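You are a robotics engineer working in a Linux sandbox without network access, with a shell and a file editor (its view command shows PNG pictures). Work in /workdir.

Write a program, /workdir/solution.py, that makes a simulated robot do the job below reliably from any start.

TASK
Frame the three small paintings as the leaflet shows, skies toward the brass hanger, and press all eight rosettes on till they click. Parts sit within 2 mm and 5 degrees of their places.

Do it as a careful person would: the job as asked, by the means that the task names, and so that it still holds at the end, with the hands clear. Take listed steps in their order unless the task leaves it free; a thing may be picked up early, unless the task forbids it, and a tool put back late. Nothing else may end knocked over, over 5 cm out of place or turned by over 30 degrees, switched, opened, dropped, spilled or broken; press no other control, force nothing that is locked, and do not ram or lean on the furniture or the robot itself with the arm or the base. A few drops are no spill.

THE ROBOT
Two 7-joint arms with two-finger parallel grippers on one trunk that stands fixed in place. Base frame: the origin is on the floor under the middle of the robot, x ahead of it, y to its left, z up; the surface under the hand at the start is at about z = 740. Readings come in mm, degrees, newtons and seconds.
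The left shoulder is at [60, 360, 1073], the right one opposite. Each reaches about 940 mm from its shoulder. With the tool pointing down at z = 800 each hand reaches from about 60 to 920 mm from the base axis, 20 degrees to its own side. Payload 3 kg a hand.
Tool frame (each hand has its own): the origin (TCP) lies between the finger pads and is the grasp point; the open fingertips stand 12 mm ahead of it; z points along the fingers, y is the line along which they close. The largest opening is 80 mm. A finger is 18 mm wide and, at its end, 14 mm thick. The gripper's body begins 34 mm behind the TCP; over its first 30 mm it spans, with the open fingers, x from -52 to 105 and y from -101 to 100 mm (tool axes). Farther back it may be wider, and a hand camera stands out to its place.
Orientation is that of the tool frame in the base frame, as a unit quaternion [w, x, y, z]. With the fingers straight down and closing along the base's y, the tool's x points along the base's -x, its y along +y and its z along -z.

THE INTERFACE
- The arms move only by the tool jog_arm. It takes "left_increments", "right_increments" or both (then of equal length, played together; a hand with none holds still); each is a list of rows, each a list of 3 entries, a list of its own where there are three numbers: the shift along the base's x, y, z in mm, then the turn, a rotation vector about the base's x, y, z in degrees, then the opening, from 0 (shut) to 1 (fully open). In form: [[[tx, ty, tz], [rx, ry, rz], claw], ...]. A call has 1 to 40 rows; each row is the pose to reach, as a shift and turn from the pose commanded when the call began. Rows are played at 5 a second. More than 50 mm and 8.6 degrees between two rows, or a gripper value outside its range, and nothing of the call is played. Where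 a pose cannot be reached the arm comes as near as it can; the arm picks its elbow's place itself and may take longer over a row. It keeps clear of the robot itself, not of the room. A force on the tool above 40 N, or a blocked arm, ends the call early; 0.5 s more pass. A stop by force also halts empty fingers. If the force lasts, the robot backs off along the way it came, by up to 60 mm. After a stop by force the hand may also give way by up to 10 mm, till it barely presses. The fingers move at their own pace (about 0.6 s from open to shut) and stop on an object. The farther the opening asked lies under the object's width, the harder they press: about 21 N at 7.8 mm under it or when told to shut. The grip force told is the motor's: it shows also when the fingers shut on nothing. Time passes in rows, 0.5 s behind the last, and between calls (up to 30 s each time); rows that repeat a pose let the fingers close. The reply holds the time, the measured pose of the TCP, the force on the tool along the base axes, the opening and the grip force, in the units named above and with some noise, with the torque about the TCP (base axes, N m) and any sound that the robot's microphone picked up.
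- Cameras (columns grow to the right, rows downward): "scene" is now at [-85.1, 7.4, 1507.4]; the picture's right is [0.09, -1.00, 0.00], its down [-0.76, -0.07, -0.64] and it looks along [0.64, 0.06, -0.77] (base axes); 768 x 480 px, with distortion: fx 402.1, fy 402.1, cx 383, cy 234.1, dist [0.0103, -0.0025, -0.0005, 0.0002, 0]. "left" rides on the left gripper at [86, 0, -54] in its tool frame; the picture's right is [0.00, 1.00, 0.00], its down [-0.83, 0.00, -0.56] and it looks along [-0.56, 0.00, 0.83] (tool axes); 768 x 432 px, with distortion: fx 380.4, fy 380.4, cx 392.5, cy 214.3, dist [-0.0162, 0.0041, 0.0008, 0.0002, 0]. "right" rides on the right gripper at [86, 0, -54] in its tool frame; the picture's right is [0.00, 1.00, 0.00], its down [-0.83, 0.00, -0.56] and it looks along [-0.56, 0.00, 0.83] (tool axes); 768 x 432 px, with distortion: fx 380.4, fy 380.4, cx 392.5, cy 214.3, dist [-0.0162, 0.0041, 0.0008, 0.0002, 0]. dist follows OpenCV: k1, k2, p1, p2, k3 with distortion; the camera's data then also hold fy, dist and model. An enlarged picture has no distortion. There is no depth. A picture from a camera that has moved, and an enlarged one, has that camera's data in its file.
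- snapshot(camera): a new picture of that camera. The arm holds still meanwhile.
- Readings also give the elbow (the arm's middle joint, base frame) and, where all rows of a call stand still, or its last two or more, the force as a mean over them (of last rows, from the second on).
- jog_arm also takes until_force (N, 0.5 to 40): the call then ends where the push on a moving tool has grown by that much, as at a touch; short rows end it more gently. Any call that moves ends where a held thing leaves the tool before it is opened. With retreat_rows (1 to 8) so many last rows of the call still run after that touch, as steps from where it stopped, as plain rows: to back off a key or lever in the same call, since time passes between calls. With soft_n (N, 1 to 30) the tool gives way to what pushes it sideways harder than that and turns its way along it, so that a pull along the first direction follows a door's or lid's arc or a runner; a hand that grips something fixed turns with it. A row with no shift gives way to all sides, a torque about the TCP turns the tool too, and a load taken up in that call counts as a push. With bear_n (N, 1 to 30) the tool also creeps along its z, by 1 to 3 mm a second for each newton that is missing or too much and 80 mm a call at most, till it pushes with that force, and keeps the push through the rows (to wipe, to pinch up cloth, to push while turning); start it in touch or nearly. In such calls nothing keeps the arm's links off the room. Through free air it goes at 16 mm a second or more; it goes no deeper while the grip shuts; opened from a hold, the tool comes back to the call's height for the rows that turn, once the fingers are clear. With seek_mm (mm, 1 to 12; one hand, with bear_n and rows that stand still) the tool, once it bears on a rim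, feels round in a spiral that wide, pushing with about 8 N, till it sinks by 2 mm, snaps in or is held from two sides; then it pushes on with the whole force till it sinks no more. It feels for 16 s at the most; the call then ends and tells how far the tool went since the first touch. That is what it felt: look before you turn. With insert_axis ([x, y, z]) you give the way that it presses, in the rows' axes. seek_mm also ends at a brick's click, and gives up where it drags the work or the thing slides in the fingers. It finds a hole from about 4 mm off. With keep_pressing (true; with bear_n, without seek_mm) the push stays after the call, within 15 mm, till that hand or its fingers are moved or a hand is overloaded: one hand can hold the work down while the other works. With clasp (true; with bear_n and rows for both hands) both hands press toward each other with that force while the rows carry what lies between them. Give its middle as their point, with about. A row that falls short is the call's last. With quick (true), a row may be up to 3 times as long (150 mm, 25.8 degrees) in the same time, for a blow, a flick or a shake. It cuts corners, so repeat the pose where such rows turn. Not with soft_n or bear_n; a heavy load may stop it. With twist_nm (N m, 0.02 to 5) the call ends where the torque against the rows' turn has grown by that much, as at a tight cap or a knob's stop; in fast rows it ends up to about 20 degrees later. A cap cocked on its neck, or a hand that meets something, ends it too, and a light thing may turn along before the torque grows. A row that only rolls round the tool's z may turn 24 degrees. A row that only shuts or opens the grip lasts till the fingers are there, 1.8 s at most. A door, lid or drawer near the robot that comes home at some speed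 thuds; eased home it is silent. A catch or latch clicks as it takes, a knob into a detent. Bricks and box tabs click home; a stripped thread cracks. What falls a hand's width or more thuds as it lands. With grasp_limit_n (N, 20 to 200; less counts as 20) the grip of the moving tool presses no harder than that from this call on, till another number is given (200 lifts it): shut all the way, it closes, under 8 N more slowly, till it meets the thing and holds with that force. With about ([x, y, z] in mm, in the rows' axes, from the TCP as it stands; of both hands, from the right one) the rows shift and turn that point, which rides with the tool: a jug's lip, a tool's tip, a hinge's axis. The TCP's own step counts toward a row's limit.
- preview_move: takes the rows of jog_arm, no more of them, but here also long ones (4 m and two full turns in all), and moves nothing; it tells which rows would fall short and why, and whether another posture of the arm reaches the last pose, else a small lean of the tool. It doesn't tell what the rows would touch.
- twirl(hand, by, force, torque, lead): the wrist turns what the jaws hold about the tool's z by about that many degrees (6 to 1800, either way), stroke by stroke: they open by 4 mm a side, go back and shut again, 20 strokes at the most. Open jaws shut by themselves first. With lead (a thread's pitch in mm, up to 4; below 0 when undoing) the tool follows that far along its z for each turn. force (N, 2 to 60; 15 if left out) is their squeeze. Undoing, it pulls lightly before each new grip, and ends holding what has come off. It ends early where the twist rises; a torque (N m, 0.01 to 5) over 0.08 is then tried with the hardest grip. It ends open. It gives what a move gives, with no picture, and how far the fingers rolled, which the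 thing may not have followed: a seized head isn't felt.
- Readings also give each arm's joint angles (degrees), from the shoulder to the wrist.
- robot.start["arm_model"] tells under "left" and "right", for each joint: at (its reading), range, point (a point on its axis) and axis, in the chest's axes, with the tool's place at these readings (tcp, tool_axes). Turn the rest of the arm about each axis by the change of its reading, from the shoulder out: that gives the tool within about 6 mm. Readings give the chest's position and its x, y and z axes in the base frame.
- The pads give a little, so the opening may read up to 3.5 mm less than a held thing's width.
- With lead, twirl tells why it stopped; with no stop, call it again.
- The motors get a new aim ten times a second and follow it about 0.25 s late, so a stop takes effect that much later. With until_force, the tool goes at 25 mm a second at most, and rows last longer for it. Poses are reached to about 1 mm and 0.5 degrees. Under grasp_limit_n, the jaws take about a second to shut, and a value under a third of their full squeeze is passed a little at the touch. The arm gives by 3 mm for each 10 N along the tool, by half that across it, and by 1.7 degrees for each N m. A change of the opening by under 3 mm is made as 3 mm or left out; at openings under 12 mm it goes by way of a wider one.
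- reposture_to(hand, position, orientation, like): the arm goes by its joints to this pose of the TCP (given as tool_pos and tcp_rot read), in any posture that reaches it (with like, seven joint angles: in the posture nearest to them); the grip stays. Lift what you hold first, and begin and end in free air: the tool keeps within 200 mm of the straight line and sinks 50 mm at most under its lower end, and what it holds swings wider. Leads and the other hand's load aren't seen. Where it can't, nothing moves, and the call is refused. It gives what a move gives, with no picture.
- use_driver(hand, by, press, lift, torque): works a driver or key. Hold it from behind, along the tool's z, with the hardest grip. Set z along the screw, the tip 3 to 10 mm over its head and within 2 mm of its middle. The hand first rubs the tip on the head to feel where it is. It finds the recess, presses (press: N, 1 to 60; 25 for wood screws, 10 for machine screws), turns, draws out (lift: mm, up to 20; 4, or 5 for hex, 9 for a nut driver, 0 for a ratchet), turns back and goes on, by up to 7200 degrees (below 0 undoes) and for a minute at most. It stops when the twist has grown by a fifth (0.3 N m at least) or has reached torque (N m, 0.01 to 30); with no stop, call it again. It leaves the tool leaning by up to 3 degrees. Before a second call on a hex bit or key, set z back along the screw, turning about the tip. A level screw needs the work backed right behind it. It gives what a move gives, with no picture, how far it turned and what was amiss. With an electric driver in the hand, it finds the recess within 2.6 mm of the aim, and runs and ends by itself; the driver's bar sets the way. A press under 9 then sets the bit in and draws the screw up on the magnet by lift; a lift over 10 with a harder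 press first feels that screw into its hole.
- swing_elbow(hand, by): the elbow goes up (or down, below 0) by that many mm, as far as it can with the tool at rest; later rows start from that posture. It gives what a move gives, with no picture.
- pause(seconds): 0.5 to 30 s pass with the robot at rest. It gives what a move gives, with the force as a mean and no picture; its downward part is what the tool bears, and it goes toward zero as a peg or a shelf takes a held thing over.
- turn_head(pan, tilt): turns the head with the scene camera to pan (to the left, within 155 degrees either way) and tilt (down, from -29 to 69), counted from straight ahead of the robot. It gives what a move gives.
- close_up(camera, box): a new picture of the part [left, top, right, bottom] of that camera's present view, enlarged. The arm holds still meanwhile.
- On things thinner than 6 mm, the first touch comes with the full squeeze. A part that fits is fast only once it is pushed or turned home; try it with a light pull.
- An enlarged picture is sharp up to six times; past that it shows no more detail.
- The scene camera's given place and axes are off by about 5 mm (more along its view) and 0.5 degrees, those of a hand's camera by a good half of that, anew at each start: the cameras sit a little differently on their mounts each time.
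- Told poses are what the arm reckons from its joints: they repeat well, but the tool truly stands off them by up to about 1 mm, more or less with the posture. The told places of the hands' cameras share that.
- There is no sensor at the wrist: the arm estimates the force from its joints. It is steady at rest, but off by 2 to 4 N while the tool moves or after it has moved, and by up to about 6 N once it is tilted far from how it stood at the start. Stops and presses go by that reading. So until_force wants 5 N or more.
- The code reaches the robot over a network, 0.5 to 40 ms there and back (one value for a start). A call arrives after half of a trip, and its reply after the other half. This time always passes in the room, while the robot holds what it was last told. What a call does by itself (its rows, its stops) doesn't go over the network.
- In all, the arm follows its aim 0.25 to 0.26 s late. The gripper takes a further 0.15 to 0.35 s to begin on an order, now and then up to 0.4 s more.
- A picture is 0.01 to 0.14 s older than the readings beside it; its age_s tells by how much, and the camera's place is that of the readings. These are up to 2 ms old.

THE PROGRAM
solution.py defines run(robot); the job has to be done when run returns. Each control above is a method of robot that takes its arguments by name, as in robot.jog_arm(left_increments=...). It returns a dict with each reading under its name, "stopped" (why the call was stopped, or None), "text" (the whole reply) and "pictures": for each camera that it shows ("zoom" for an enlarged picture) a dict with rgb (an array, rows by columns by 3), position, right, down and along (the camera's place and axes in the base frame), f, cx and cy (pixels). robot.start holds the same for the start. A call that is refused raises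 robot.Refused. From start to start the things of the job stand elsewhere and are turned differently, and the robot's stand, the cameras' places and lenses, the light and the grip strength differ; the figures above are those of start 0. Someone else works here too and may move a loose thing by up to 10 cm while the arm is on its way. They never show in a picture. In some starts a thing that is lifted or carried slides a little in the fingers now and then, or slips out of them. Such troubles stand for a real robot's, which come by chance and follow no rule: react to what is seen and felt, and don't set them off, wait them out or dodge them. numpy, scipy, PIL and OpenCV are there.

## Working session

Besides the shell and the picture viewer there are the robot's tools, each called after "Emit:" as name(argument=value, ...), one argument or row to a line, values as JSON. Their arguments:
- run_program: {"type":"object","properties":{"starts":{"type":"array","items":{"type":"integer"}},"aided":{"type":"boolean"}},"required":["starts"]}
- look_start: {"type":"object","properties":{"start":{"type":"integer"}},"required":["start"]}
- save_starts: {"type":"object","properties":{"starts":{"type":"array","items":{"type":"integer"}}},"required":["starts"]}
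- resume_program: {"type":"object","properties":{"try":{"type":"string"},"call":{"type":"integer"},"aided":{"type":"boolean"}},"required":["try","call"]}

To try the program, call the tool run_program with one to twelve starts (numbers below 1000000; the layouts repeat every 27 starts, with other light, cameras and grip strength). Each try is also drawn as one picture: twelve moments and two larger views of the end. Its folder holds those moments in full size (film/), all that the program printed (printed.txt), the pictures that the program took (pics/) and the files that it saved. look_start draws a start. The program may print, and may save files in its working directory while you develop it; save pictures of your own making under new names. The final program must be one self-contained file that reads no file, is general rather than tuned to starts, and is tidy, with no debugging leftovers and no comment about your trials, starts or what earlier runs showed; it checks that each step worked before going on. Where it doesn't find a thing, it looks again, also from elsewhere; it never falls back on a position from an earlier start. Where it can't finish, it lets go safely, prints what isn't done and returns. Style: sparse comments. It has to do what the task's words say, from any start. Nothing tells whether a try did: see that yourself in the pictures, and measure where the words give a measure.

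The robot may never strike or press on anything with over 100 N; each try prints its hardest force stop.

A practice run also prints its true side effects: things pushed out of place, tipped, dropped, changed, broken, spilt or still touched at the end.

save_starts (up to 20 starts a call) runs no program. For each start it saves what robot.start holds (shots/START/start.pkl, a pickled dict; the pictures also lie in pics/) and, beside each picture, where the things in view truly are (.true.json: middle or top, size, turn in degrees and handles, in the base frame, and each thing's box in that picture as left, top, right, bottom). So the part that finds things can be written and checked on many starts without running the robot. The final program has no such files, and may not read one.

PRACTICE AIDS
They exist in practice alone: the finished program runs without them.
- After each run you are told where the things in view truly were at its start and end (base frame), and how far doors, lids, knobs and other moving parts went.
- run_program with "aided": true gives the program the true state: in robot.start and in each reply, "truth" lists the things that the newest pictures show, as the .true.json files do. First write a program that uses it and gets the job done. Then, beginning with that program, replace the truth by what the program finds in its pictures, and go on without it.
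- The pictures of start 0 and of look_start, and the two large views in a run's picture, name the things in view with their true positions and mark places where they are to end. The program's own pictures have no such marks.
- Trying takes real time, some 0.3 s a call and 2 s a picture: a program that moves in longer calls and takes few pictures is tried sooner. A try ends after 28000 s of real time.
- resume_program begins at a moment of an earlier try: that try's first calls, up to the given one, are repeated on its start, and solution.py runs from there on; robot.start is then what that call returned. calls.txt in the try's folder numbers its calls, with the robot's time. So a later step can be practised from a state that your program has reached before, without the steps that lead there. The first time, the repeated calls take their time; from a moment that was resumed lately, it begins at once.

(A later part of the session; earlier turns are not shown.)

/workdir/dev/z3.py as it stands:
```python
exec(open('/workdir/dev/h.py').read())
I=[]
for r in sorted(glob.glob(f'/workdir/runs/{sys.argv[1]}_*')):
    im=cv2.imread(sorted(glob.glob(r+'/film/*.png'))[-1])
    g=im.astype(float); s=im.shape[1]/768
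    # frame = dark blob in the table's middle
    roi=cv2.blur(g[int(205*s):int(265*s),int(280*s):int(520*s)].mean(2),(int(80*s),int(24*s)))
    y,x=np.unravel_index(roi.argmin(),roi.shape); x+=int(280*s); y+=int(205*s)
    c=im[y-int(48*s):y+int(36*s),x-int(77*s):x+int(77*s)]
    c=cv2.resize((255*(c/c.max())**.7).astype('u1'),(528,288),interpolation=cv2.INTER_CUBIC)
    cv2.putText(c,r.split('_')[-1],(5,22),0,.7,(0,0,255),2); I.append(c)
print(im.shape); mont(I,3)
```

View /workdir/tmp/b.png

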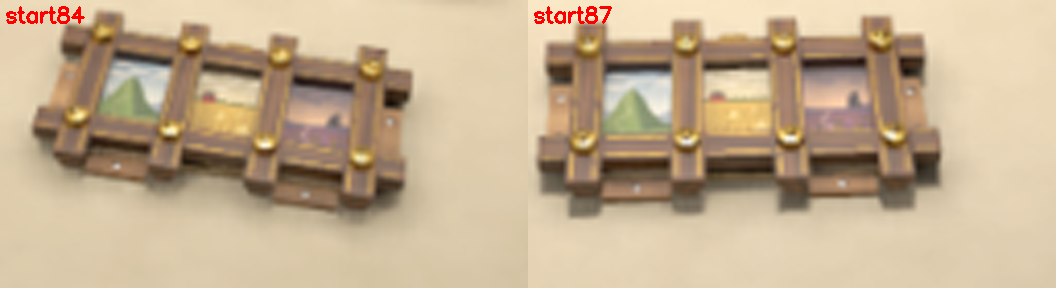

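Emit:
run_program(
  starts=[96,97,125,99,100,101,102,103,104,105,106,107],
)

```text
start 96: the program ran to its end; ended at 972 s after 622 calls; force stops 0; side effects: none; picture: runs/045_start96/film.png
truly, at the start (base frame, mm): small hill painting middle [593.0, -186.0, 744.0], turned 133.0 degrees; small field painting middle [700.0, -444.0, 744.0], turned 43.0 degrees; small moor painting middle [870.0, -235.0, 744.0], turned -132.0 degrees; long frame rail middle [432.0, 337.0, 749.0], turned 77.0 degrees; long frame rail middle [600.0, 385.0, 749.0], turned -86.0 degrees; short frame rail middle [544.0, -1.0, 749.0], turned -84.0 degrees; short frame rail middle [802.0, 198.0, 749.0], turned -82.0 degrees; short frame rail middle [827.0, 340.0, 749.0], turned 8.0 degrees; short frame rail middle [852.0, 533.0, 749.0], turned 68.0 degrees; brass rosette middle [719.0, -256.0, 747.0], turned -176.0 degrees; brass rosette middle [720.0, -132.0, 747.0], turned 84.0 degrees; brass rosette middle [645.0, -102.0, 747.0], turned -30.0 degrees; brass rosette middle [747.0, -197.0, 747.0], turned 80.0 degrees; brass rosette middle [821.0, 47.0, 747.0], turned -7.0 degrees; brass rosette middle [649.0, -278.0, 747.0], turned -162.0 degrees; brass rosette middle [459.0, -184.0, 747.0], turned 118.0 degrees
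truly, at the end (base frame, mm): small hill painting middle [661.0, 154.0, 750.0], turned -90.0 degrees; small field painting middle [660.0, 80.0, 750.0], turned -90.0 degrees; small moor painting middle [660.0, 5.0, 750.0], turned -90.0 degrees; long frame rail middle [710.0, 79.0, 758.0], turned 90.0 degrees; long frame rail middle [610.0, 80.0, 758.0], turned -90.0 degrees; short frame rail middle [660.0, -33.0, 758.0], turned 0.0 degrees; short frame rail middle [661.0, 192.0, 758.0], turned 0.0 degrees; short frame rail middle [660.0, 42.0, 758.0], turned 0.0 degrees; short frame rail middle [660.0, 117.0, 758.0], turned 180.0 degrees; brass rosette middle [610.0, 43.0, 774.0], turned -180.0 degrees; brass rosette middle [610.0, 118.0, 774.0], turned 108.0 degrees; brass rosette middle [710.0, 192.0, 774.0], turned -21.0 degrees; brass rosette middle [710.0, 42.0, 774.0], turned 89.0 degrees; brass rosette middle [710.0, 117.0, 774.0], turned 17.0 degrees; brass rosette middle [710.0, -33.0, 774.0], turned -161.0 degrees; brass rosette middle [610.0, -32.0, 774.0], turned 125.0 degrees
Setback: the left arm did not get there: stopped in row 5 (left hand): the held thing left the tool; the commanded pose is now the measured one
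Setback: the rosette is not where it was
The frame is assembled.

start 97: the program ran to its end; ended at 911 s after 594 calls; force stops 0; side effects: none; picture: runs/045_start97/film.png
truly, at the start (base frame, mm): small hill painting middle [475.0, 60.0, 744.0], turned 39.0 degrees; small field painting middle [755.0, -141.0, 744.0], turned -116.0 degrees; small moor painting middle [505.0, -158.0, 744.0], turned -35.0 degrees; long frame rail middle [477.0, 296.0, 749.0], turned 122.0 degrees; long frame rail middle [613.0, 385.0, 749.0], turned -89.0 degrees; short frame rail middle [746.0, 276.0, 749.0], turned -5.0 degrees; short frame rail middle [788.0, 347.0, 749.0], turned 175.0 degrees; short frame rail middle [816.0, 425.0, 749.0], turned 3.0 degrees; short frame rail middle [698.0, 554.0, 749.0], turned -100.0 degrees; brass rosette middle [861.0, -376.0, 747.0], turned 38.0 degrees; brass rosette middle [615.0, -316.0, 747.0], turned -20.0 degrees; brass rosette middle [395.0, -129.0, 747.0], turned -110.0 degrees; brass rosette middle [545.0, -412.0, 747.0], turned 154.0 degrees; brass rosette middle [819.0, -47.0, 747.0], turned -19.0 degrees; brass rosette middle [848.0, -252.0, 747.0], turned -124.0 degrees; brass rosette middle [580.0, -109.0, 747.0], turned 175.0 degrees
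truly, at the end (base frame, mm): small hill painting middle [661.0, 155.0, 750.0], turned -90.0 degrees; small field painting middle [660.0, 80.0, 750.0], turned -90.0 degrees; small moor painting middle [660.0, 5.0, 750.0], turned -90.0 degrees; long frame rail middle [710.0, 80.0, 758.0], turned 90.0 degrees; long frame rail middle [611.0, 80.0, 758.0], turned -90.0 degrees; short frame rail middle [660.0, 42.0, 758.0], turned 0.0 degrees; short frame rail middle [661.0, -33.0, 758.0], turned 180.0 degrees; short frame rail middle [661.0, 192.0, 758.0], turned 0.0 degrees; short frame rail middle [660.0, 117.0, 758.0], turned 0.0 degrees; brass rosette middle [611.0, -32.0, 774.0], turned 16.0 degrees; brass rosette middle [610.0, 118.0, 774.0], turned -2.0 degrees; brass rosette middle [610.0, 193.0, 774.0], turned -69.0 degrees; brass rosette middle [711.0, -32.0, 774.0], turned 161.0 degrees; brass rosette middle [710.0, 118.0, 774.0], turned -39.0 degrees; brass rosette middle [710.0, 43.0, 774.0], turned -124.0 degrees; brass rosette middle [710.0, 193.0, 774.0], turned 162.0 degrees
Setback: the rosette is not where it was
Setback: the rosette slipped out of the fingers
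The frame is assembled.

start 125: the program ran to its end; ended at 971 s after 641 calls; force stops 0; side effects: none; picture: runs/045_start125/film.png
truly, at the start (base frame, mm): small hill painting middle [501.0, -44.0, 744.0], turned -31.0 degrees; small field painting middle [569.0, -432.0, 744.0], turned 100.0 degrees; small moor painting middle [465.0, -229.0, 744.0], turned -65.0 degrees; long frame rail middle [591.0, 417.0, 749.0], turned 95.0 degrees; long frame rail middle [482.0, 274.0, 749.0], turned -79.0 degrees; short frame rail middle [792.0, 238.0, 749.0], turned 6.0 degrees; short frame rail middle [797.0, 326.0, 749.0], turned 172.0 degrees; short frame rail middle [785.0, 489.0, 749.0], turned 159.0 degrees; short frame rail middle [724.0, 399.0, 749.0], turned -5.0 degrees; brass rosette middle [559.0, 43.0, 747.0], turned -108.0 degrees; brass rosette middle [663.0, -189.0, 747.0], turned -102.0 degrees; brass rosette middle [698.0, -266.0, 747.0], turned 158.0 degrees; brass rosette middle [575.0, -245.0, 747.0], turned -110.0 degrees; brass rosette middle [684.0, -342.0, 747.0], turned 160.0 degrees; brass rosette middle [691.0, -142.0, 747.0], turned -120.0 degrees; brass rosette middle [892.0, -308.0, 747.0], turned 42.0 degrees
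truly, at the end (base frame, mm): small hill painting middle [660.0, 104.0, 750.0], turned -90.0 degrees; small field painting middle [660.0, 29.0, 750.0], turned -90.0 degrees; small moor painting middle [660.0, -46.0, 750.0], turned -90.0 degrees; long frame rail middle [710.0, 29.0, 758.0], turned 90.0 degrees; long frame rail middle [610.0, 29.0, 758.0], turned -90.0 degrees; short frame rail middle [660.0, -8.0, 758.0], turned 0.0 degrees; short frame rail middle [660.0, 67.0, 758.0], turned 180.0 degrees; short frame rail middle [660.0, 142.0, 758.0], turned 180.0 degrees; short frame rail middle [660.0, -83.0, 758.0], turned 0.0 degrees; brass rosette middle [610.0, 142.0, 774.0], turned -122.0 degrees; brass rosette middle [710.0, -8.0, 774.0], turned -128.0 degrees; brass rosette middle [610.0, -8.0, 774.0], turned 161.0 degrees; brass rosette middle [610.0, -83.0, 774.0], turned -126.0 degrees; brass rosette middle [610.0, 67.0, 774.0], turned 177.0 degrees; brass rosette middle [710.0, 67.0, 774.0], turned 159.0 degrees; brass rosette middle [710.0, 142.0, 774.0], turned 57.0 degrees
Setback: the rosette cannot be made out in the fingers
The frame is assembled.

start 99: the program ran to its end; ended at 892 s after 582 calls; force stops 0; side effects: none; picture: runs/045_start99/film.png
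truly, at the start (base frame, mm): small hill painting middle [747.0, -395.0, 744.0], turned -71.0 degrees; small field painting middle [583.0, -385.0, 744.0], turned 122.0 degrees; small moor painting middle [463.0, -28.0, 744.0], turned -76.0 degrees; long frame rail middle [534.0, 449.0, 749.0], turned 99.0 degrees; long frame rail middle [762.0, 588.0, 749.0], turned 172.0 degrees; short frame rail middle [683.0, 249.0, 749.0], turned 6.0 degrees; short frame rail middle [727.0, 335.0, 749.0], turned 8.0 degrees; short frame rail middle [748.0, 404.0, 749.0], turned -3.0 degrees; short frame rail middle [715.0, 517.0, 749.0], turned -1.0 degrees; brass rosette middle [662.0, -282.0, 747.0], turned 177.0 degrees; brass rosette middle [445.0, -107.0, 747.0], turned -71.0 degrees; brass rosette middle [752.0, -278.0, 747.0], turned -17.0 degrees; brass rosette middle [618.0, -268.0, 747.0], turned -75.0 degrees; brass rosette middle [682.0, -156.0, 747.0], turned 59.0 degrees; brass rosette middle [764.0, -229.0, 747.0], turned -18.0 degrees; brass rosette middle [560.0, -184.0, 747.0], turned 93.0 degrees
truly, at the end (base frame, mm): small hill painting middle [660.0, 156.0, 750.0], turned -90.0 degrees; small field painting middle [661.0, 80.0, 750.0], turned -90.0 degrees; small moor painting middle [660.0, 6.0, 750.0], turned -90.0 degrees; long frame rail middle [711.0, 80.0, 758.0], turned 90.0 degrees; long frame rail middle [611.0, 81.0, 758.0], turned 90.0 degrees; short frame rail middle [660.0, 193.0, 758.0], turned 0.0 degrees; short frame rail middle [661.0, 118.0, 758.0], turned 0.0 degrees; short frame rail middle [660.0, 43.0, 758.0], turned 0.0 degrees; short frame rail middle [660.0, -32.0, 758.0], turned 0.0 degrees; brass rosette middle [610.0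, 118.0, 774.0], turned -179.0 degrees; brass rosette middle [711.0, 193.0, 774.0], turned -55.0 degrees; brass rosette middle [710.0, 43.0, 774.0], turned -20.0 degrees; brass rosette middle [611.0, 193.0, 774.0], turned -68.0 degrees; brass rosette middle [610.0, -32.0, 774.0], turned 54.0 degrees; brass rosette middle [610.0, 43.0, 774.0], turned -4.0 degrees; brass rosette middle [710.0, -32.0, 774.0], turned 90.0 degrees
Setback: the rosette is not where it was
The frame is assembled.

start 100: the program ran to its end; ended at 936 s after 610 calls; force stops 0; side effects: none; picture: runs/045_start100/film.png
truly, at the start (base frame, mm): small hill painting middle [627.0, -221.0, 744.0], turned 175.0 degrees; small field painting middle [722.0, -188.0, 744.0], turned 23.0 degrees; small moor painting middle [590.0, -325.0, 744.0], turned 93.0 degrees; long frame rail middle [518.0, 139.0, 749.0], turned -85.0 degrees; long frame rail middle [596.0, 385.0, 749.0], turned -84.0 degrees; short frame rail middle [730.0, 199.0, 749.0], turned 11.0 degrees; short frame rail middle [782.0, 489.0, 749.0], turned -25.0 degrees; short frame rail middle [853.0, 269.0, 749.0], turned -6.0 degrees; short frame rail middle [872.0, 380.0, 749.0], turned 13.0 degrees; brass rosette middle [791.0, 50.0, 747.0], turned -11.0 degrees; brass rosette middle [690.0, -371.0, 747.0], turned 67.0 degrees; brass rosette middle [391.0, -342.0, 747.0], turned 129.0 degrees; brass rosette middle [754.0, -293.0, 747.0], turned 123.0 degrees; brass rosette middle [560.0, -80.0, 747.0], turned -58.0 degrees; brass rosette middle [794.0, -113.0, 747.0], turned 60.0 degrees; brass rosette middle [500.0, -133.0, 747.0], turned -44.0 degrees
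truly, at the end (base frame, mm): small hill painting middle [660.0, 106.0, 750.0], turned -90.0 degrees; small field painting middle [660.0, 31.0, 750.0], turned -90.0 degrees; small moor painting middle [660.0, -44.0, 750.0], turned -90.0 degrees; long frame rail middle [710.0, 31.0, 758.0], turned -90.0 degrees; long frame rail middle [610.0, 31.0, 758.0], turned -90.0 degrees; short frame rail middle [660.0, -7.0, 758.0], turned 0.0 degrees; short frame rail middle [661.0, -82.0, 758.0], turned 0.0 degrees; short frame rail middle [660.0, 68.0, 758.0], turned 0.0 degrees; short frame rail middle [660.0, 143.0, 758.0], turned 0.0 degrees; brass rosette middle [611.0, -82.0, 774.0], turned -147.0 degrees; brass rosette middle [610.0, -7.0, 774.0], turned 54.0 degrees; brass rosette middle [710.0, -7.0, 774.0], turned 126.0 degrees; brass rosette middle [610.0, 68.0, 774.0], turned 140.0 degrees; brass rosette middle [710.0, 143.0, 774.0], turned -17.0 degrees; brass rosette middle [710.0, 68.0, 774.0], turned 55.0 degrees; brass rosette middle [610.0, 143.0, 774.0], turned -20.0 degrees
Setback: the short rail slipped out of the fingers
The frame is assembled.

start 101: the program ran to its end; ended at 887 s after 597 calls; force stops 0; side effects: none; picture: runs/045_start101/film.png
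truly, at the start (base frame, mm): small hill painting middle [651.0, -127.0, 744.0], turned 172.0 degrees; small field painting middle [595.0, -330.0, 744.0], turned -123.0 degrees; small moor painting middle [592.0, -18.0, 744.0], turned -86.0 degrees; long frame rail middle [554.0, 533.0, 749.0], turned -89.0 degrees; long frame rail middle [622.0, 541.0, 749.0], turned -90.0 degrees; short frame rail middle [765.0, 631.0, 749.0], turned 18.0 degrees; short frame rail middle [807.0, 363.0, 749.0], turned 93.0 degrees; short frame rail middle [369.0, 435.0, 749.0], turned -103.0 degrees; short frame rail middle [835.0, 512.0, 749.0], turned -20.0 degrees; brass rosette middle [561.0, 74.0, 747.0], turned 23.0 degrees; brass rosette middle [788.0, -302.0, 747.0], turned -164.0 degrees; brass rosette middle [672.0, -8.0, 747.0], turned -43.0 degrees; brass rosette middle [639.0, -225.0, 747.0], turned -79.0 degrees; brass rosette middle [428.0, 153.0, 747.0], turned -87.0 degrees; brass rosette middle [787.0, -207.0, 747.0], turned -116.0 degrees; brass rosette middle [784.0, -146.0, 747.0], turned 108.0 degrees
truly, at the end (base frame, mm): small hill painting middle [660.0, 256.0, 750.0], turned -90.0 degrees; small field painting middle [660.0, 180.0, 750.0], turned -90.0 degrees; small moor painting middle [660.0, 106.0, 750.0], turned -90.0 degrees; long frame rail middle [610.0, 181.0, 758.0], turned -90.0 degrees; long frame rail middle [711.0, 180.0, 758.0], turned -90.0 degrees; short frame rail middle [660.0, 143.0, 758.0], turned 0.0 degrees; short frame rail middle [661.0, 293.0, 758.0], turned -180.0 degrees; short frame rail middle [660.0, 68.0, 758.0], turned 0.0 degrees; short frame rail middle [660.0, 218.0, 758.0], turned 0.0 degrees; brass rosette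 middle [610.0, 293.0, 774.0], turned 19.0 degrees; brass rosette middle [610.0, 68.0, 774.0], turned -142.0 degrees; brass rosette middle [610.0, 218.0, 774.0], turned -52.0 degrees; brass rosette middle [710.0, 143.0, 774.0], turned -17.0 degrees; brass rosette middle [710.0, 293.0, 774.0], turned -90.0 degrees; brass rosette middle [710.0, 68.0, 774.0], turned -129.0 degrees; brass rosette middle [610.0, 143.0, 774.0], turned 145.0 degrees
Setback: the long rail slipped out of the fingers
The frame is assembled.

start 102: the program ran to its end; ended at 908 s after 611 calls; force stops 0; side effects: none; picture: runs/045_start102/film.png
truly, at the start (base frame, mm): small hill painting middle [502.0, 115.0, 744.0], turned -35.0 degrees; small field painting middle [595.0, -269.0, 744.0], turned 8.0 degrees; small moor painting middle [640.0, -139.0, 744.0], turned 105.0 degrees; long frame rail middle [563.0, 339.0, 749.0], turned -113.0 degrees; long frame rail middle [859.0, 404.0, 749.0], turned 177.0 degrees; short frame rail middle [732.0, 282.0, 749.0], turned 171.0 degrees; short frame rail middle [734.0, 348.0, 749.0], turned -3.0 degrees; short frame rail middle [818.0, 541.0, 749.0], turned 4.0 degrees; short frame rail middle [901.0, 473.0, 749.0], turned -8.0 degrees; brass rosette middle [588.0, 143.0, 747.0], turned 113.0 degrees; brass rosette middle [627.0, -439.0, 747.0], turned 154.0 degrees; brass rosette middle [609.0, 28.0, 747.0], turned 51.0 degrees; brass rosette middle [812.0, -378.0, 747.0], turned -94.0 degrees; brass rosette middle [834.0, -59.0, 747.0], turned -150.0 degrees; brass rosette middle [666.0, -354.0, 747.0], turned 123.0 degrees; brass rosette middle [827.0, -167.0, 747.0], turned -12.0 degrees
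truly, at the end (base frame, mm): small hill painting middle [711.0, 155.0, 750.0], turned -90.0 degrees; small field painting middle [711.0, 81.0, 750.0], turned -90.0 degrees; small moor painting middle [710.0, 6.0, 750.0], turned -90.0 degrees; long frame rail middle [660.0, 80.0, 758.0], turned -90.0 degrees; long frame rail middle [760.0, 81.0, 758.0], turned 90.0 degrees; short frame rail middle [710.0, -32.0, 758.0], turned 180.0 degrees; short frame rail middle [711.0, 43.0, 758.0], turned 0.0 degrees; short frame rail middle [710.0, 118.0, 758.0], turned 0.0 degrees; short frame rail middle [710.0, 193.0, 758.0], turned 0.0 degrees; brass rosette middle [660.0, 193.0, 774.0], turned 128.0 degrees; brass rosette middle [660.0, 43.0, 774.0], turned 161.0 degrees; brass rosette middle [760.0, 193.0, 774.0], turned 56.0 degrees; brass rosette middle [761.0, -32.0, 774.0], turned -90.0 degrees; brass rosette middle [760.0, 118.0, 774.0], turned -163.0 degrees; brass rosette middle [661.0, -32.0, 774.0], turned 125.0 degrees; brass rosette middle [760.0, 43.0, 774.0], turned 0.0 degrees
Setback: the field painting is not where it was
The frame is assembled.

start 103: the program ran to its end; ended at 1070 s after 669 calls; force stops 0; side effects: none; picture: runs/045_start103/film.png
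truly, at the start (base frame, mm): small hill painting middle [637.0, -333.0, 744.0], turned 89.0 degrees; small field painting middle [496.0, -169.0, 744.0], turned -13.0 degrees; small moor painting middle [906.0, -322.0, 744.0], turned 163.0 degrees; long frame rail middle [486.0, 292.0, 749.0], turned -94.0 degrees; long frame rail middle [607.0, 394.0, 749.0], turned -78.0 degrees; short frame rail middle [856.0, -31.0, 749.0], turned -95.0 degrees; short frame rail middle [762.0, 249.0, 749.0], turned 41.0 degrees; short frame rail middle [702.0, 455.0, 749.0], turned -101.0 degrees; short frame rail middle [811.0, 534.0, 749.0], turned -112.0 degrees; brass rosette middle [616.0, 97.0, 747.0], turned -74.0 degrees; brass rosette middle [710.0, -276.0, 747.0], turned 82.0 degrees; brass rosette middle [566.0, -32.0, 747.0], turned 88.0 degrees; brass rosette middle [437.0, -275.0, 747.0], turned -149.0 degrees; brass rosette middle [742.0, -367.0, 747.0], turned 42.0 degrees; brass rosette middle [869.0, -213.0, 747.0], turned 14.0 degrees; brass rosette middle [661.0, -161.0, 747.0], turned 4.0 degrees
truly, at the end (base frame, mm): small hill painting middle [711.0, 105.0, 750.0], turned -90.0 degrees; small field painting middle [711.0, 30.0, 750.0], turned -90.0 degrees; small moor painting middle [711.0, -45.0, 750.0], turned -90.0 degrees; long frame rail middle [760.0, 30.0, 758.0], turned -90.0 degrees; long frame rail middle [661.0, 30.0, 758.0], turned -90.0 degrees; short frame rail middle [711.0, -83.0, 758.0], turned 180.0 degrees; short frame rail middle [711.0, 67.0, 758.0], turned 0.0 degrees; short frame rail middle [711.0, -8.0, 758.0], turned 0.0 degrees; short frame rail middle [710.0, 142.0, 758.0], turned 0.0 degrees; brass rosette middle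 [760.0, 142.0, 774.0], turned 139.0 degrees; brass rosette middle [661.0, -83.0, 774.0], turned 53.0 degrees; brass rosette middle [660.0, 142.0, 774.0], turned 90.0 degrees; brass rosette middle [760.0, -8.0, 774.0], turned -166.0 degrees; brass rosette middle [660.0, 67.0, 774.0], turned 35.0 degrees; brass rosette middle [760.0, 67.0, 774.0], turned 36.0 degrees; brass rosette middle [761.0, -83.0, 774.0], turned -37.0 degrees
The frame is assembled.

start 104: the program ran to its end; ended at 809 s after 542 calls; force stops 0; side effects: none; picture: runs/045_start104/film.png
truly, at the start (base frame, mm): small hill painting middle [704.0, -232.0, 744.0], turned -72.0 degrees; small field painting middle [796.0, -70.0, 744.0], turned 2.0 degrees; small moor painting middle [461.0, -265.0, 744.0], turned -60.0 degrees; long frame rail middle [555.0, 452.0, 749.0], turned -91.0 degrees; long frame rail middle [451.0, 297.0, 749.0], turned 108.0 degrees; short frame rail middle [725.0, 321.0, 749.0], turned -10.0 degrees; short frame rail middle [672.0, 435.0, 749.0], turned -21.0 degrees; short frame rail middle [799.0, 574.0, 749.0], turned -33.0 degrees; short frame rail middle [867.0, 443.0, 749.0], turned -156.0 degrees; brass rosette middle [525.0, -68.0, 747.0], turned -117.0 degrees; brass rosette middle [611.0, -211.0, 747.0], turned -177.0 degrees; brass rosette middle [532.0, 13.0, 747.0], turned 134.0 degrees; brass rosette middle [790.0, -305.0, 747.0], turned 102.0 degrees; brass rosette middle [795.0, 115.0, 747.0], turned 45.0 degrees; brass rosette middle [687.0, -142.0, 747.0], turned -168.0 degrees; brass rosette middle [637.0, -44.0, 747.0], turned -32.0 degrees
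truly, at the end (base frame, mm): small hill painting middle [660.0, 205.0, 750.0], turned -90.0 degrees; small field painting middle [660.0, 129.0, 750.0], turned -90.0 degrees; small moor painting middle [660.0, 54.0, 750.0], turned -90.0 degrees; long frame rail middle [710.0, 130.0, 758.0], turned -90.0 degrees; long frame rail middle [610.0, 130.0, 758.0], turned 90.0 degrees; short frame rail middle [660.0, 17.0, 758.0], turned 0.0 degrees; short frame rail middle [660.0, 92.0, 758.0], turned 0.0 degrees; short frame rail middle [660.0, 167.0, 758.0], turned 0.0 degrees; short frame rail middle [660.0, 242.0, 758.0], turned -180.0 degrees; brass rosette middle [710.0, 242.0, 774.0], turned -128.0 degrees; brass rosette middle [611.0, 17.0, 774.0], turned -162.0 degrees; brass rosette middle [610.0, 242.0, 774.0], turned 162.0 degrees; brass rosette middle [610.0, 92.0, 774.0], turned 112.0 degrees; brass rosette middle [610.0, 167.0, 774.0], turned 58.0 degrees; brass rosette middle [711.0, 17.0, 774.0], turned -158.0 degrees; brass rosette middle [710.0, 167.0, 774.0], turned 54.0 degrees
The frame is assembled.

start 105: the program ran to its end; ended at 854 s after 595 calls; force stops 0; side effects: none; picture: runs/045_start105/film.png
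truly, at the start (base frame, mm): small hill painting middle [615.0, -156.0, 744.0], turned 23.0 degrees; small field painting middle [743.0, -381.0, 744.0], turned -26.0 degrees; small moor painting middle [780.0, -241.0, 744.0], turned -123.0 degrees; long frame rail middle [501.0, 513.0, 749.0], turned -117.0 degrees; long frame rail middle [613.0, 455.0, 749.0], turned -90.0 degrees; short frame rail middle [568.0, 111.0, 749.0], turned 91.0 degrees; short frame rail middle [401.0, 237.0, 749.0], turned 86.0 degrees; short frame rail middle [745.0, 339.0, 749.0], turned -16.0 degrees; short frame rail middle [802.0, 503.0, 749.0], turned -154.0 degrees; brass rosette middle [659.0, -314.0, 747.0], turned 56.0 degrees; brass rosette middle [525.0, 42.0, 747.0], turned -144.0 degrees; brass rosette middle [563.0, -13.0, 747.0], turned -112.0 degrees; brass rosette middle [366.0, -135.0, 747.0], turned 134.0 degrees; brass rosette middle [747.0, -111.0, 747.0], turned 114.0 degrees; brass rosette middle [779.0, 57.0, 747.0], turned 6.0 degrees; brass rosette middle [591.0, -276.0, 747.0], turned -32.0 degrees
truly, at the end (base frame, mm): small hill painting middle [660.0, 206.0, 750.0], turned -90.0 degrees; small field painting middle [660.0, 130.0, 750.0], turned -90.0 degrees; small moor painting middle [660.0, 56.0, 750.0], turned -90.0 degrees; long frame rail middle [611.0, 130.0, 758.0], turned 90.0 degrees; long frame rail middle [710.0, 131.0, 758.0], turned -90.0 degrees; short frame rail middle [660.0, 18.0, 758.0], turned 180.0 degrees; short frame rail middle [660.0, 93.0, 758.0], turned 180.0 degrees; short frame rail middle [660.0, 243.0, 758.0], turned 0.0 degrees; short frame rail middle [660.0, 168.0, 758.0], turned 180.0 degrees; brass rosette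 middle [610.0, 93.0, 774.0], turned 85.0 degrees; brass rosette middle [710.0, 243.0, 774.0], turned -127.0 degrees; brass rosette middle [610.0, 243.0, 774.0], turned -126.0 degrees; brass rosette middle [610.0, 168.0, 774.0], turned 158.0 degrees; brass rosette middle [611.0, 18.0, 774.0], turned 127.0 degrees; brass rosette middle [710.0, 168.0, 774.0], turned -18.0 degrees; brass rosette middle [711.0, 18.0, 774.0], turned -5.0 degrees
The frame is assembled.

start 106: the program ran to its end; ended at 903 s after 609 calls; force stops 0; side effects: none; picture: runs/045_start106/film.png
truly, at the start (base frame, mm): small hill painting middle [368.0, -320.0, 744.0], turned -4.0 degrees; small field painting middle [553.0, -486.0, 744.0], turned -171.0 degrees; small moor painting middle [739.0, -355.0, 744.0], turned -152.0 degrees; long frame rail middle [552.0, 288.0, 749.0], turned -91.0 degrees; long frame rail middle [600.0, 239.0, 749.0], turned -90.0 degrees; short frame rail middle [715.0, 149.0, 749.0], turned 0.0 degrees; short frame rail middle [393.0, 215.0, 749.0], turned -83.0 degrees; short frame rail middle [801.0, 229.0, 749.0], turned -1.0 degrees; short frame rail middle [782.0, 361.0, 749.0], turned 47.0 degrees; brass rosette middle [649.0, -224.0, 747.0], turned 104.0 degrees; brass rosette middle [469.0, -175.0, 747.0], turned 3.0 degrees; brass rosette middle [584.0, -298.0, 747.0], turned 10.0 degrees; brass rosette middle [808.0, -225.0, 747.0], turned -156.0 degrees; brass rosette middle [460.0, -121.0, 747.0], turned -11.0 degrees; brass rosette middle [813.0, -494.0, 747.0], turned 178.0 degrees; brass rosette middle [526.0, -357.0, 747.0], turned 115.0 degrees
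truly, at the end (base frame, mm): small hill painting middle [661.0, 6.0, 750.0], turned -90.0 degrees; small field painting middle [661.0, -69.0, 750.0], turned -90.0 degrees; small moor painting middle [661.0, -144.0, 750.0], turned -90.0 degrees; long frame rail middle [711.0, -69.0, 758.0], turned -90.0 degrees; long frame rail middle [610.0, -69.0, 758.0], turned -90.0 degrees; short frame rail middle [660.0, -32.0, 758.0], turned 0.0 degrees; short frame rail middle [661.0, -107.0, 758.0], turned 0.0 degrees; short frame rail middle [660.0, 43.0, 758.0], turned 0.0 degrees; short frame rail middle [661.0, -182.0, 758.0], turned 0.0 degrees; brass rosette middle [710.0, 43.0, 774.0], turned 54.0 degrees; brass rosette middle [710.0, -32.0, 774.0], turned -18.0 degrees; brass rosette middle [610.0, 43.0, 774.0], turned 36.0 degrees; brass rosette middle [711.0, -182.0, 774.0], turned -158.0 degrees; brass rosette middle [710.0, -107.0, 774.0], turned -21.0 degrees; brass rosette middle [611.0, -182.0, 774.0], turned -162.0 degrees; brass rosette middle [610.0, -107.0, 774.0], turned 127.0 degrees
Setback: the long rail is not where it was
The frame is assembled.

start 107: the program ran to its end; ended at 879 s after 591 calls; force stops 1, the hardest at 40 N; side effects: none; picture: runs/045_start107/film.png
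truly, at the start (base frame, mm): small hill painting middle [648.0, -353.0, 744.0], turned 22.0 degrees; small field painting middle [472.0, -239.0, 744.0], turned -29.0 degrees; small moor painting middle [455.0, -27.0, 744.0], turned 3.0 degrees; long frame rail middle [479.0, 342.0, 749.0], turned -94.0 degrees; long frame rail middle [596.0, 310.0, 749.0], turned -82.0 degrees; short frame rail middle [735.0, 296.0, 749.0], turned -23.0 degrees; short frame rail middle [760.0, 397.0, 749.0], turned 1.0 degrees; short frame rail middle [819.0, 561.0, 749.0], turned 170.0 degrees; short frame rail middle [754.0, 470.0, 749.0], turned 15.0 degrees; brass rosette middle [815.0, -183.0, 747.0], turned 180.0 degrees; brass rosette middle [873.0, -283.0, 747.0], turned -107.0 degrees; brass rosette middle [568.0, -211.0, 747.0], turned -99.0 degrees; brass rosette middle [666.0, -161.0, 747.0], turned 78.0 degrees; brass rosette middle [496.0, 54.0, 747.0], turned -129.0 degrees; brass rosette middle [612.0, -9.0, 747.0], turned -123.0 degrees; brass rosette middle [610.0, -97.0, 747.0], turned -37.0 degrees
truly, at the end (base frame, mm): small hill painting middle [709.0, 154.0, 750.0], turned -90.0 degrees; small field painting middle [710.0, 79.0, 750.0], turned -90.0 degrees; small moor painting middle [710.0, 4.0, 750.0], turned -90.0 degrees; long frame rail middle [760.0, 80.0, 758.0], turned -90.0 degrees; long frame rail middle [660.0, 79.0, 758.0], turned -90.0 degrees; short frame rail middle [710.0, 117.0, 758.0], turned 0.0 degrees; short frame rail middle [710.0, 42.0, 758.0], turned 0.0 degrees; short frame rail middle [709.0, 192.0, 758.0], turned -180.0 degrees; short frame rail middle [710.0, -33.0, 758.0], turned 0.0 degrees; brass rosette middle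 [761.0, -32.0, 774.0], turned -161.0 degrees; brass rosette middle [760.0, 43.0, 774.0], turned -108.0 degrees; brass rosette middle [660.0, 117.0, 774.0], turned -72.0 degrees; brass rosette middle [660.0, 42.0, 774.0], turned 52.0 degrees; brass rosette middle [660.0, 192.0, 774.0], turned -122.0 degrees; brass rosette middle [760.0, 193.0, 774.0], turned -120.0 degrees; brass rosette middle [760.0, 118.0, 774.0], turned -19.0 degrees
Setback: the rosette is not where it was
The frame is assembled.
```

```bash
cd /workdir && python3 dev/z3.py 045
```

```text
(400, 640, 3)
```

View /workdir/tmp/a.png

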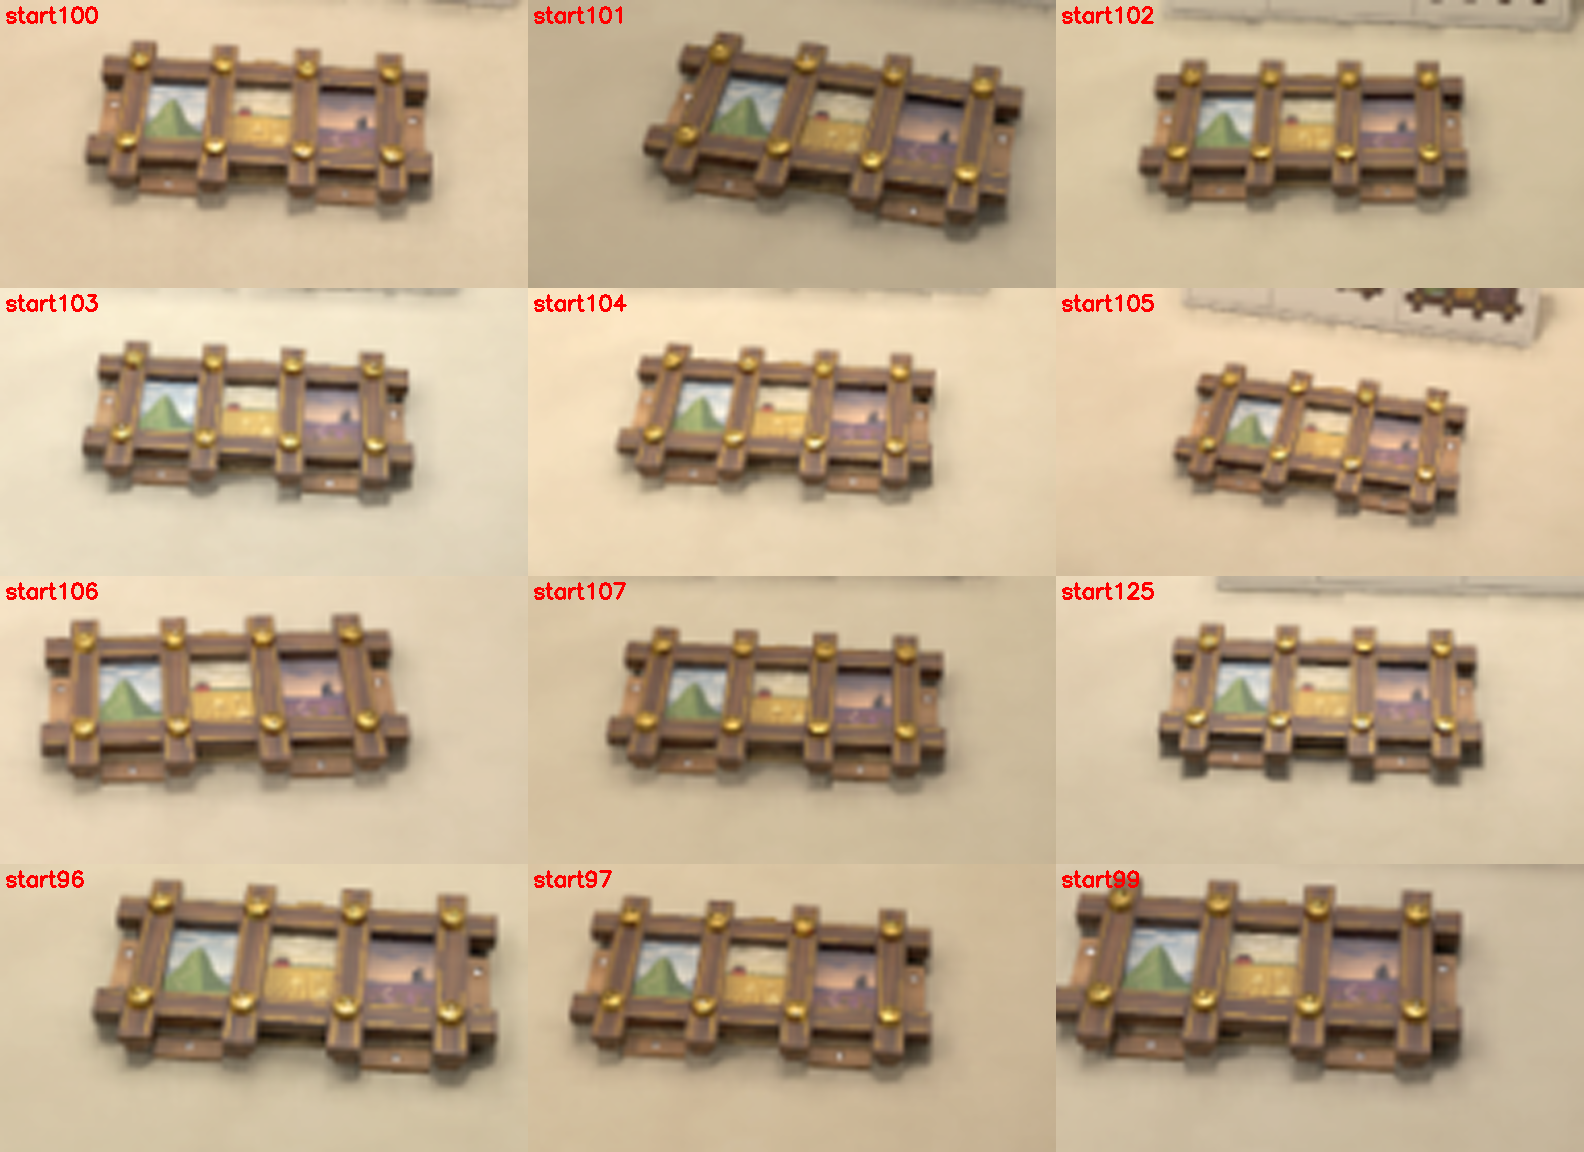

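Emit:
run_program(
  starts=[108,109,110],
)

```text
start 108: the program ran to its end; ended at 1120 s after 688 calls; force stops 0; side effects: none; picture: runs/046_start108/film.png
truly, at the start (base frame, mm): small hill painting middle [400.0, -10.0, 744.0], turned 111.0 degrees; small field painting middle [898.0, -295.0, 744.0], turned 149.0 degrees; small moor painting middle [529.0, -134.0, 744.0], turned -52.0 degrees; long frame rail middle [434.0, 275.0, 749.0], turned 95.0 degrees; long frame rail middle [600.0, 318.0, 749.0], turned -86.0 degrees; short frame rail middle [741.0, 214.0, 749.0], turned -1.0 degrees; short frame rail middle [749.0, 274.0, 749.0], turned 10.0 degrees; short frame rail middle [941.0, 262.0, 749.0], turned -4.0 degrees; short frame rail middle [720.0, 406.0, 749.0], turned 88.0 degrees; brass rosette middle [723.0, -267.0, 747.0], turned 98.0 degrees; brass rosette middle [414.0, -230.0, 747.0], turned -108.0 degrees; brass rosette middle [671.0, -331.0, 747.0], turned -93.0 degrees; brass rosette middle [558.0, -403.0, 747.0], turned -114.0 degrees; brass rosette middle [762.0, -197.0, 747.0], turned -132.0 degrees; brass rosette middle [669.0, -382.0, 747.0], turned -174.0 degrees; brass rosette middle [519.0, -287.0, 747.0], turned 67.0 degrees
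truly, at the end (base frame, mm): small hill painting middle [661.0, 104.0, 750.0], turned -90.0 degrees; small field painting middle [661.0, 30.0, 750.0], turned -90.0 degrees; small moor painting middle [661.0, -45.0, 750.0], turned -90.0 degrees; long frame rail middle [710.0, 30.0, 758.0], turned 90.0 degrees; long frame rail middle [611.0, 30.0, 758.0], turned -90.0 degrees; short frame rail middle [660.0, -83.0, 758.0], turned 0.0 degrees; short frame rail middle [660.0, -8.0, 758.0], turned 0.0 degrees; short frame rail middle [660.0, 142.0, 758.0], turned 0.0 degrees; short frame rail middle [661.0, 67.0, 758.0], turned -180.0 degrees; brass rosette middle [611.0, -82.0, 774.0], turned 90.0 degrees; brass rosette middle [710.0, 143.0, 774.0], turned -53.0 degrees; brass rosette middle [710.0, 68.0, 774.0], turned -90.0 degrees; brass rosette middle [611.0, -7.0, 774.0], turned -91.0 degrees; brass rosette middle [711.0, -82.0, 774.0], turned -126.0 degrees; brass rosette middle [610.0, 68.0, 774.0], turned -144.0 degrees; brass rosette middle [711.0, -7.0, 774.0], turned 52.0 degrees
Setback: the long rail slipped out of the fingers
Setback: the long rail slipped out of the fingers
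The frame is assembled.

start 109: the program ran to its end; ended at 848 s after 603 calls; force stops 0; side effects: none; picture: runs/046_start109/film.png
truly, at the start (base frame, mm): small hill painting middle [868.0, -358.0, 744.0], turned 98.0 degrees; small field painting middle [499.0, -421.0, 744.0], turned 152.0 degrees; small moor painting middle [477.0, -274.0, 744.0], turned 24.0 degrees; long frame rail middle [458.0, 284.0, 749.0], turned -2.0 degrees; long frame rail middle [455.0, 98.0, 749.0], turned -62.0 degrees; short frame rail middle [697.0, 150.0, 749.0], turned 4.0 degrees; short frame rail middle [786.0, 238.0, 749.0], turned 15.0 degrees; short frame rail middle [821.0, 356.0, 749.0], turned 7.0 degrees; short frame rail middle [527.0, 411.0, 749.0], turned 92.0 degrees; brass rosette middle [565.0, -134.0, 747.0], turned 168.0 degrees; brass rosette middle [562.0, -262.0, 747.0], turned 157.0 degrees; brass rosette middle [678.0, -198.0, 747.0], turned 128.0 degrees; brass rosette middle [759.0, -417.0, 747.0], turned -11.0 degrees; brass rosette middle [727.0, -246.0, 747.0], turned -122.0 degrees; brass rosette middle [588.0, -361.0, 747.0], turned 59.0 degrees; brass rosette middle [786.0, -283.0, 747.0], turned 80.0 degrees
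truly, at the end (base frame, mm): small hill painting middle [661.0, 54.0, 750.0], turned -90.0 degrees; small field painting middle [661.0, -21.0, 750.0], turned -90.0 degrees; small moor painting middle [660.0, -96.0, 750.0], turned -90.0 degrees; long frame rail middle [610.0, -20.0, 758.0], turned -90.0 degrees; long frame rail middle [710.0, -21.0, 758.0], turned -90.0 degrees; short frame rail middle [660.0, -133.0, 758.0], turned 0.0 degrees; short frame rail middle [660.0, -58.0, 758.0], turned 0.0 degrees; short frame rail middle [661.0, 92.0, 758.0], turned 0.0 degrees; short frame rail middle [661.0, 17.0, 758.0], turned 180.0 degrees; brass rosette middle [610.0, 92.0, 774.0], turned -162.0 degrees; brass rosette middle [710.0, -58.0, 774.0], turned 158.0 degrees; brass rosette middle [610.0, -133.0, 774.0], turned 52.0 degrees; brass rosette middle [710.0, 17.0, 774.0], turned -20.0 degrees; brass rosette middle [610.0, 17.0, 774.0], turned -114.0 degrees; brass rosette middle [610.0, -58.0, 774.0], turned 54.0 degrees; brass rosette middle [710.0, -133.0, 774.0], turned 54.0 degrees
The frame is assembled.

start 110: the program ran to its end; ended at 887 s after 575 calls; force stops 0; side effects: none; picture: runs/046_start110/film.png
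truly, at the start (base frame, mm): small hill painting middle [877.0, -354.0, 744.0], turned -84.0 degrees; small field painting middle [495.0, -392.0, 744.0], turned -40.0 degrees; small moor painting middle [447.0, -125.0, 744.0], turned 126.0 degrees; long frame rail middle [496.0, 350.0, 749.0], turned -172.0 degrees; long frame rail middle [494.0, 114.0, 749.0], turned -104.0 degrees; short frame rail middle [663.0, 187.0, 749.0], turned -1.0 degrees; short frame rail middle [726.0, 235.0, 749.0], turned 3.0 degrees; short frame rail middle [749.0, 380.0, 749.0], turned -77.0 degrees; short frame rail middle [864.0, 437.0, 749.0], turned 134.0 degrees; brass rosette middle [334.0, -170.0, 747.0], turned -95.0 degrees; brass rosette middle [670.0, -201.0, 747.0], turned -151.0 degrees; brass rosette middle [816.0, -29.0, 747.0], turned -156.0 degrees; brass rosette middle [640.0, -442.0, 747.0], turned 105.0 degrees; brass rosette middle [624.0, -184.0, 747.0], turned -125.0 degrees; brass rosette middle [796.0, -481.0, 747.0], turned 133.0 degrees; brass rosette middle [588.0, -225.0, 747.0], turned 1.0 degrees
truly, at the end (base frame, mm): small hill painting middle [660.0, 55.0, 750.0], turned -90.0 degrees; small field painting middle [660.0, -21.0, 750.0], turned -90.0 degrees; small moor painting middle [661.0, -95.0, 750.0], turned -90.0 degrees; long frame rail middle [610.0, -21.0, 758.0], turned 90.0 degrees; long frame rail middle [710.0, -20.0, 758.0], turned -90.0 degrees; short frame rail middle [660.0, 92.0, 758.0], turned 0.0 degrees; short frame rail middle [660.0, 17.0, 758.0], turned 0.0 degrees; short frame rail middle [660.0, -58.0, 758.0], turned 0.0 degrees; short frame rail middle [660.0, -133.0, 758.0], turned -180.0 degrees; brass rosette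 middle [710.0, -58.0, 774.0], turned -129.0 degrees; brass rosette middle [611.0, -133.0, 774.0], turned 160.0 degrees; brass rosette middle [711.0, -133.0, 774.0], turned 89.0 degrees; brass rosette middle [610.0, 92.0, 774.0], turned 146.0 degrees; brass rosette middle [710.0, 92.0, 774.0], turned -127.0 degrees; brass rosette middle [710.0, 17.0, 774.0], turned 122.0 degrees; brass rosette middle [610.0, -58.0, 774.0], turned -18.0 degrees
Setback: the rosette is not where it was
The frame is assembled.
```

```bash
cd /workdir && python3 dev/z3.py 046; cmp solution.py tmp/final_v2.py && cmp solution.py runs/046_start110/solution.py && echo "file unchanged"; grep -nE "open\(|pickle|truth|import (os|sys|time)|imwrite" solution.py; echo "--- setbacks"; cat runs/04[456]_*/printed.txt | sed -E 's/the (hill|field|moor) painting|the (long|short) rail|the rosette/PART/' | sort | uniq -c | cut -c1-150; echo "tries with a lost part:"; grep -lE "slipped|left the tool" runs/04[456]_*/printed.txt | wc -l
```

```text
(400, 640, 3)
file unchanged
--- setbacks
      1 Setback: PART cannot be made out in the fingers
      1 Setback: PART does not lie as it seemed to
     11 Setback: PART is not where it was
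      8 Setback: PART slipped out of the fingers
      1 Setback: the left arm did not get there: stopped in row 3 (left hand): the held thing left the tool; the commanded pose is now the measured on
      1 Setback: the left arm did not get there: stopped in row 5 (left hand): the held thing left the tool; the commanded pose is now the measured on
     27 The frame is assembled.
tries with a lost part:
8
```

View /workdir/tmp/a.png

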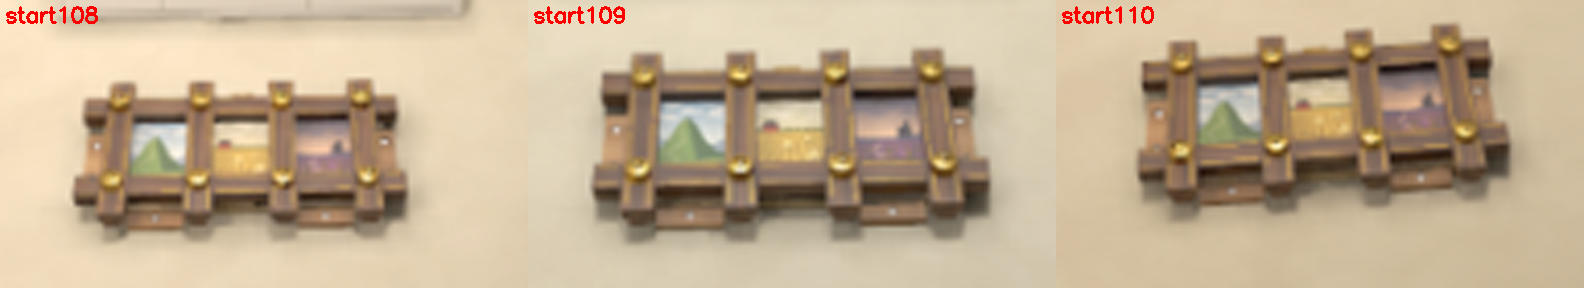

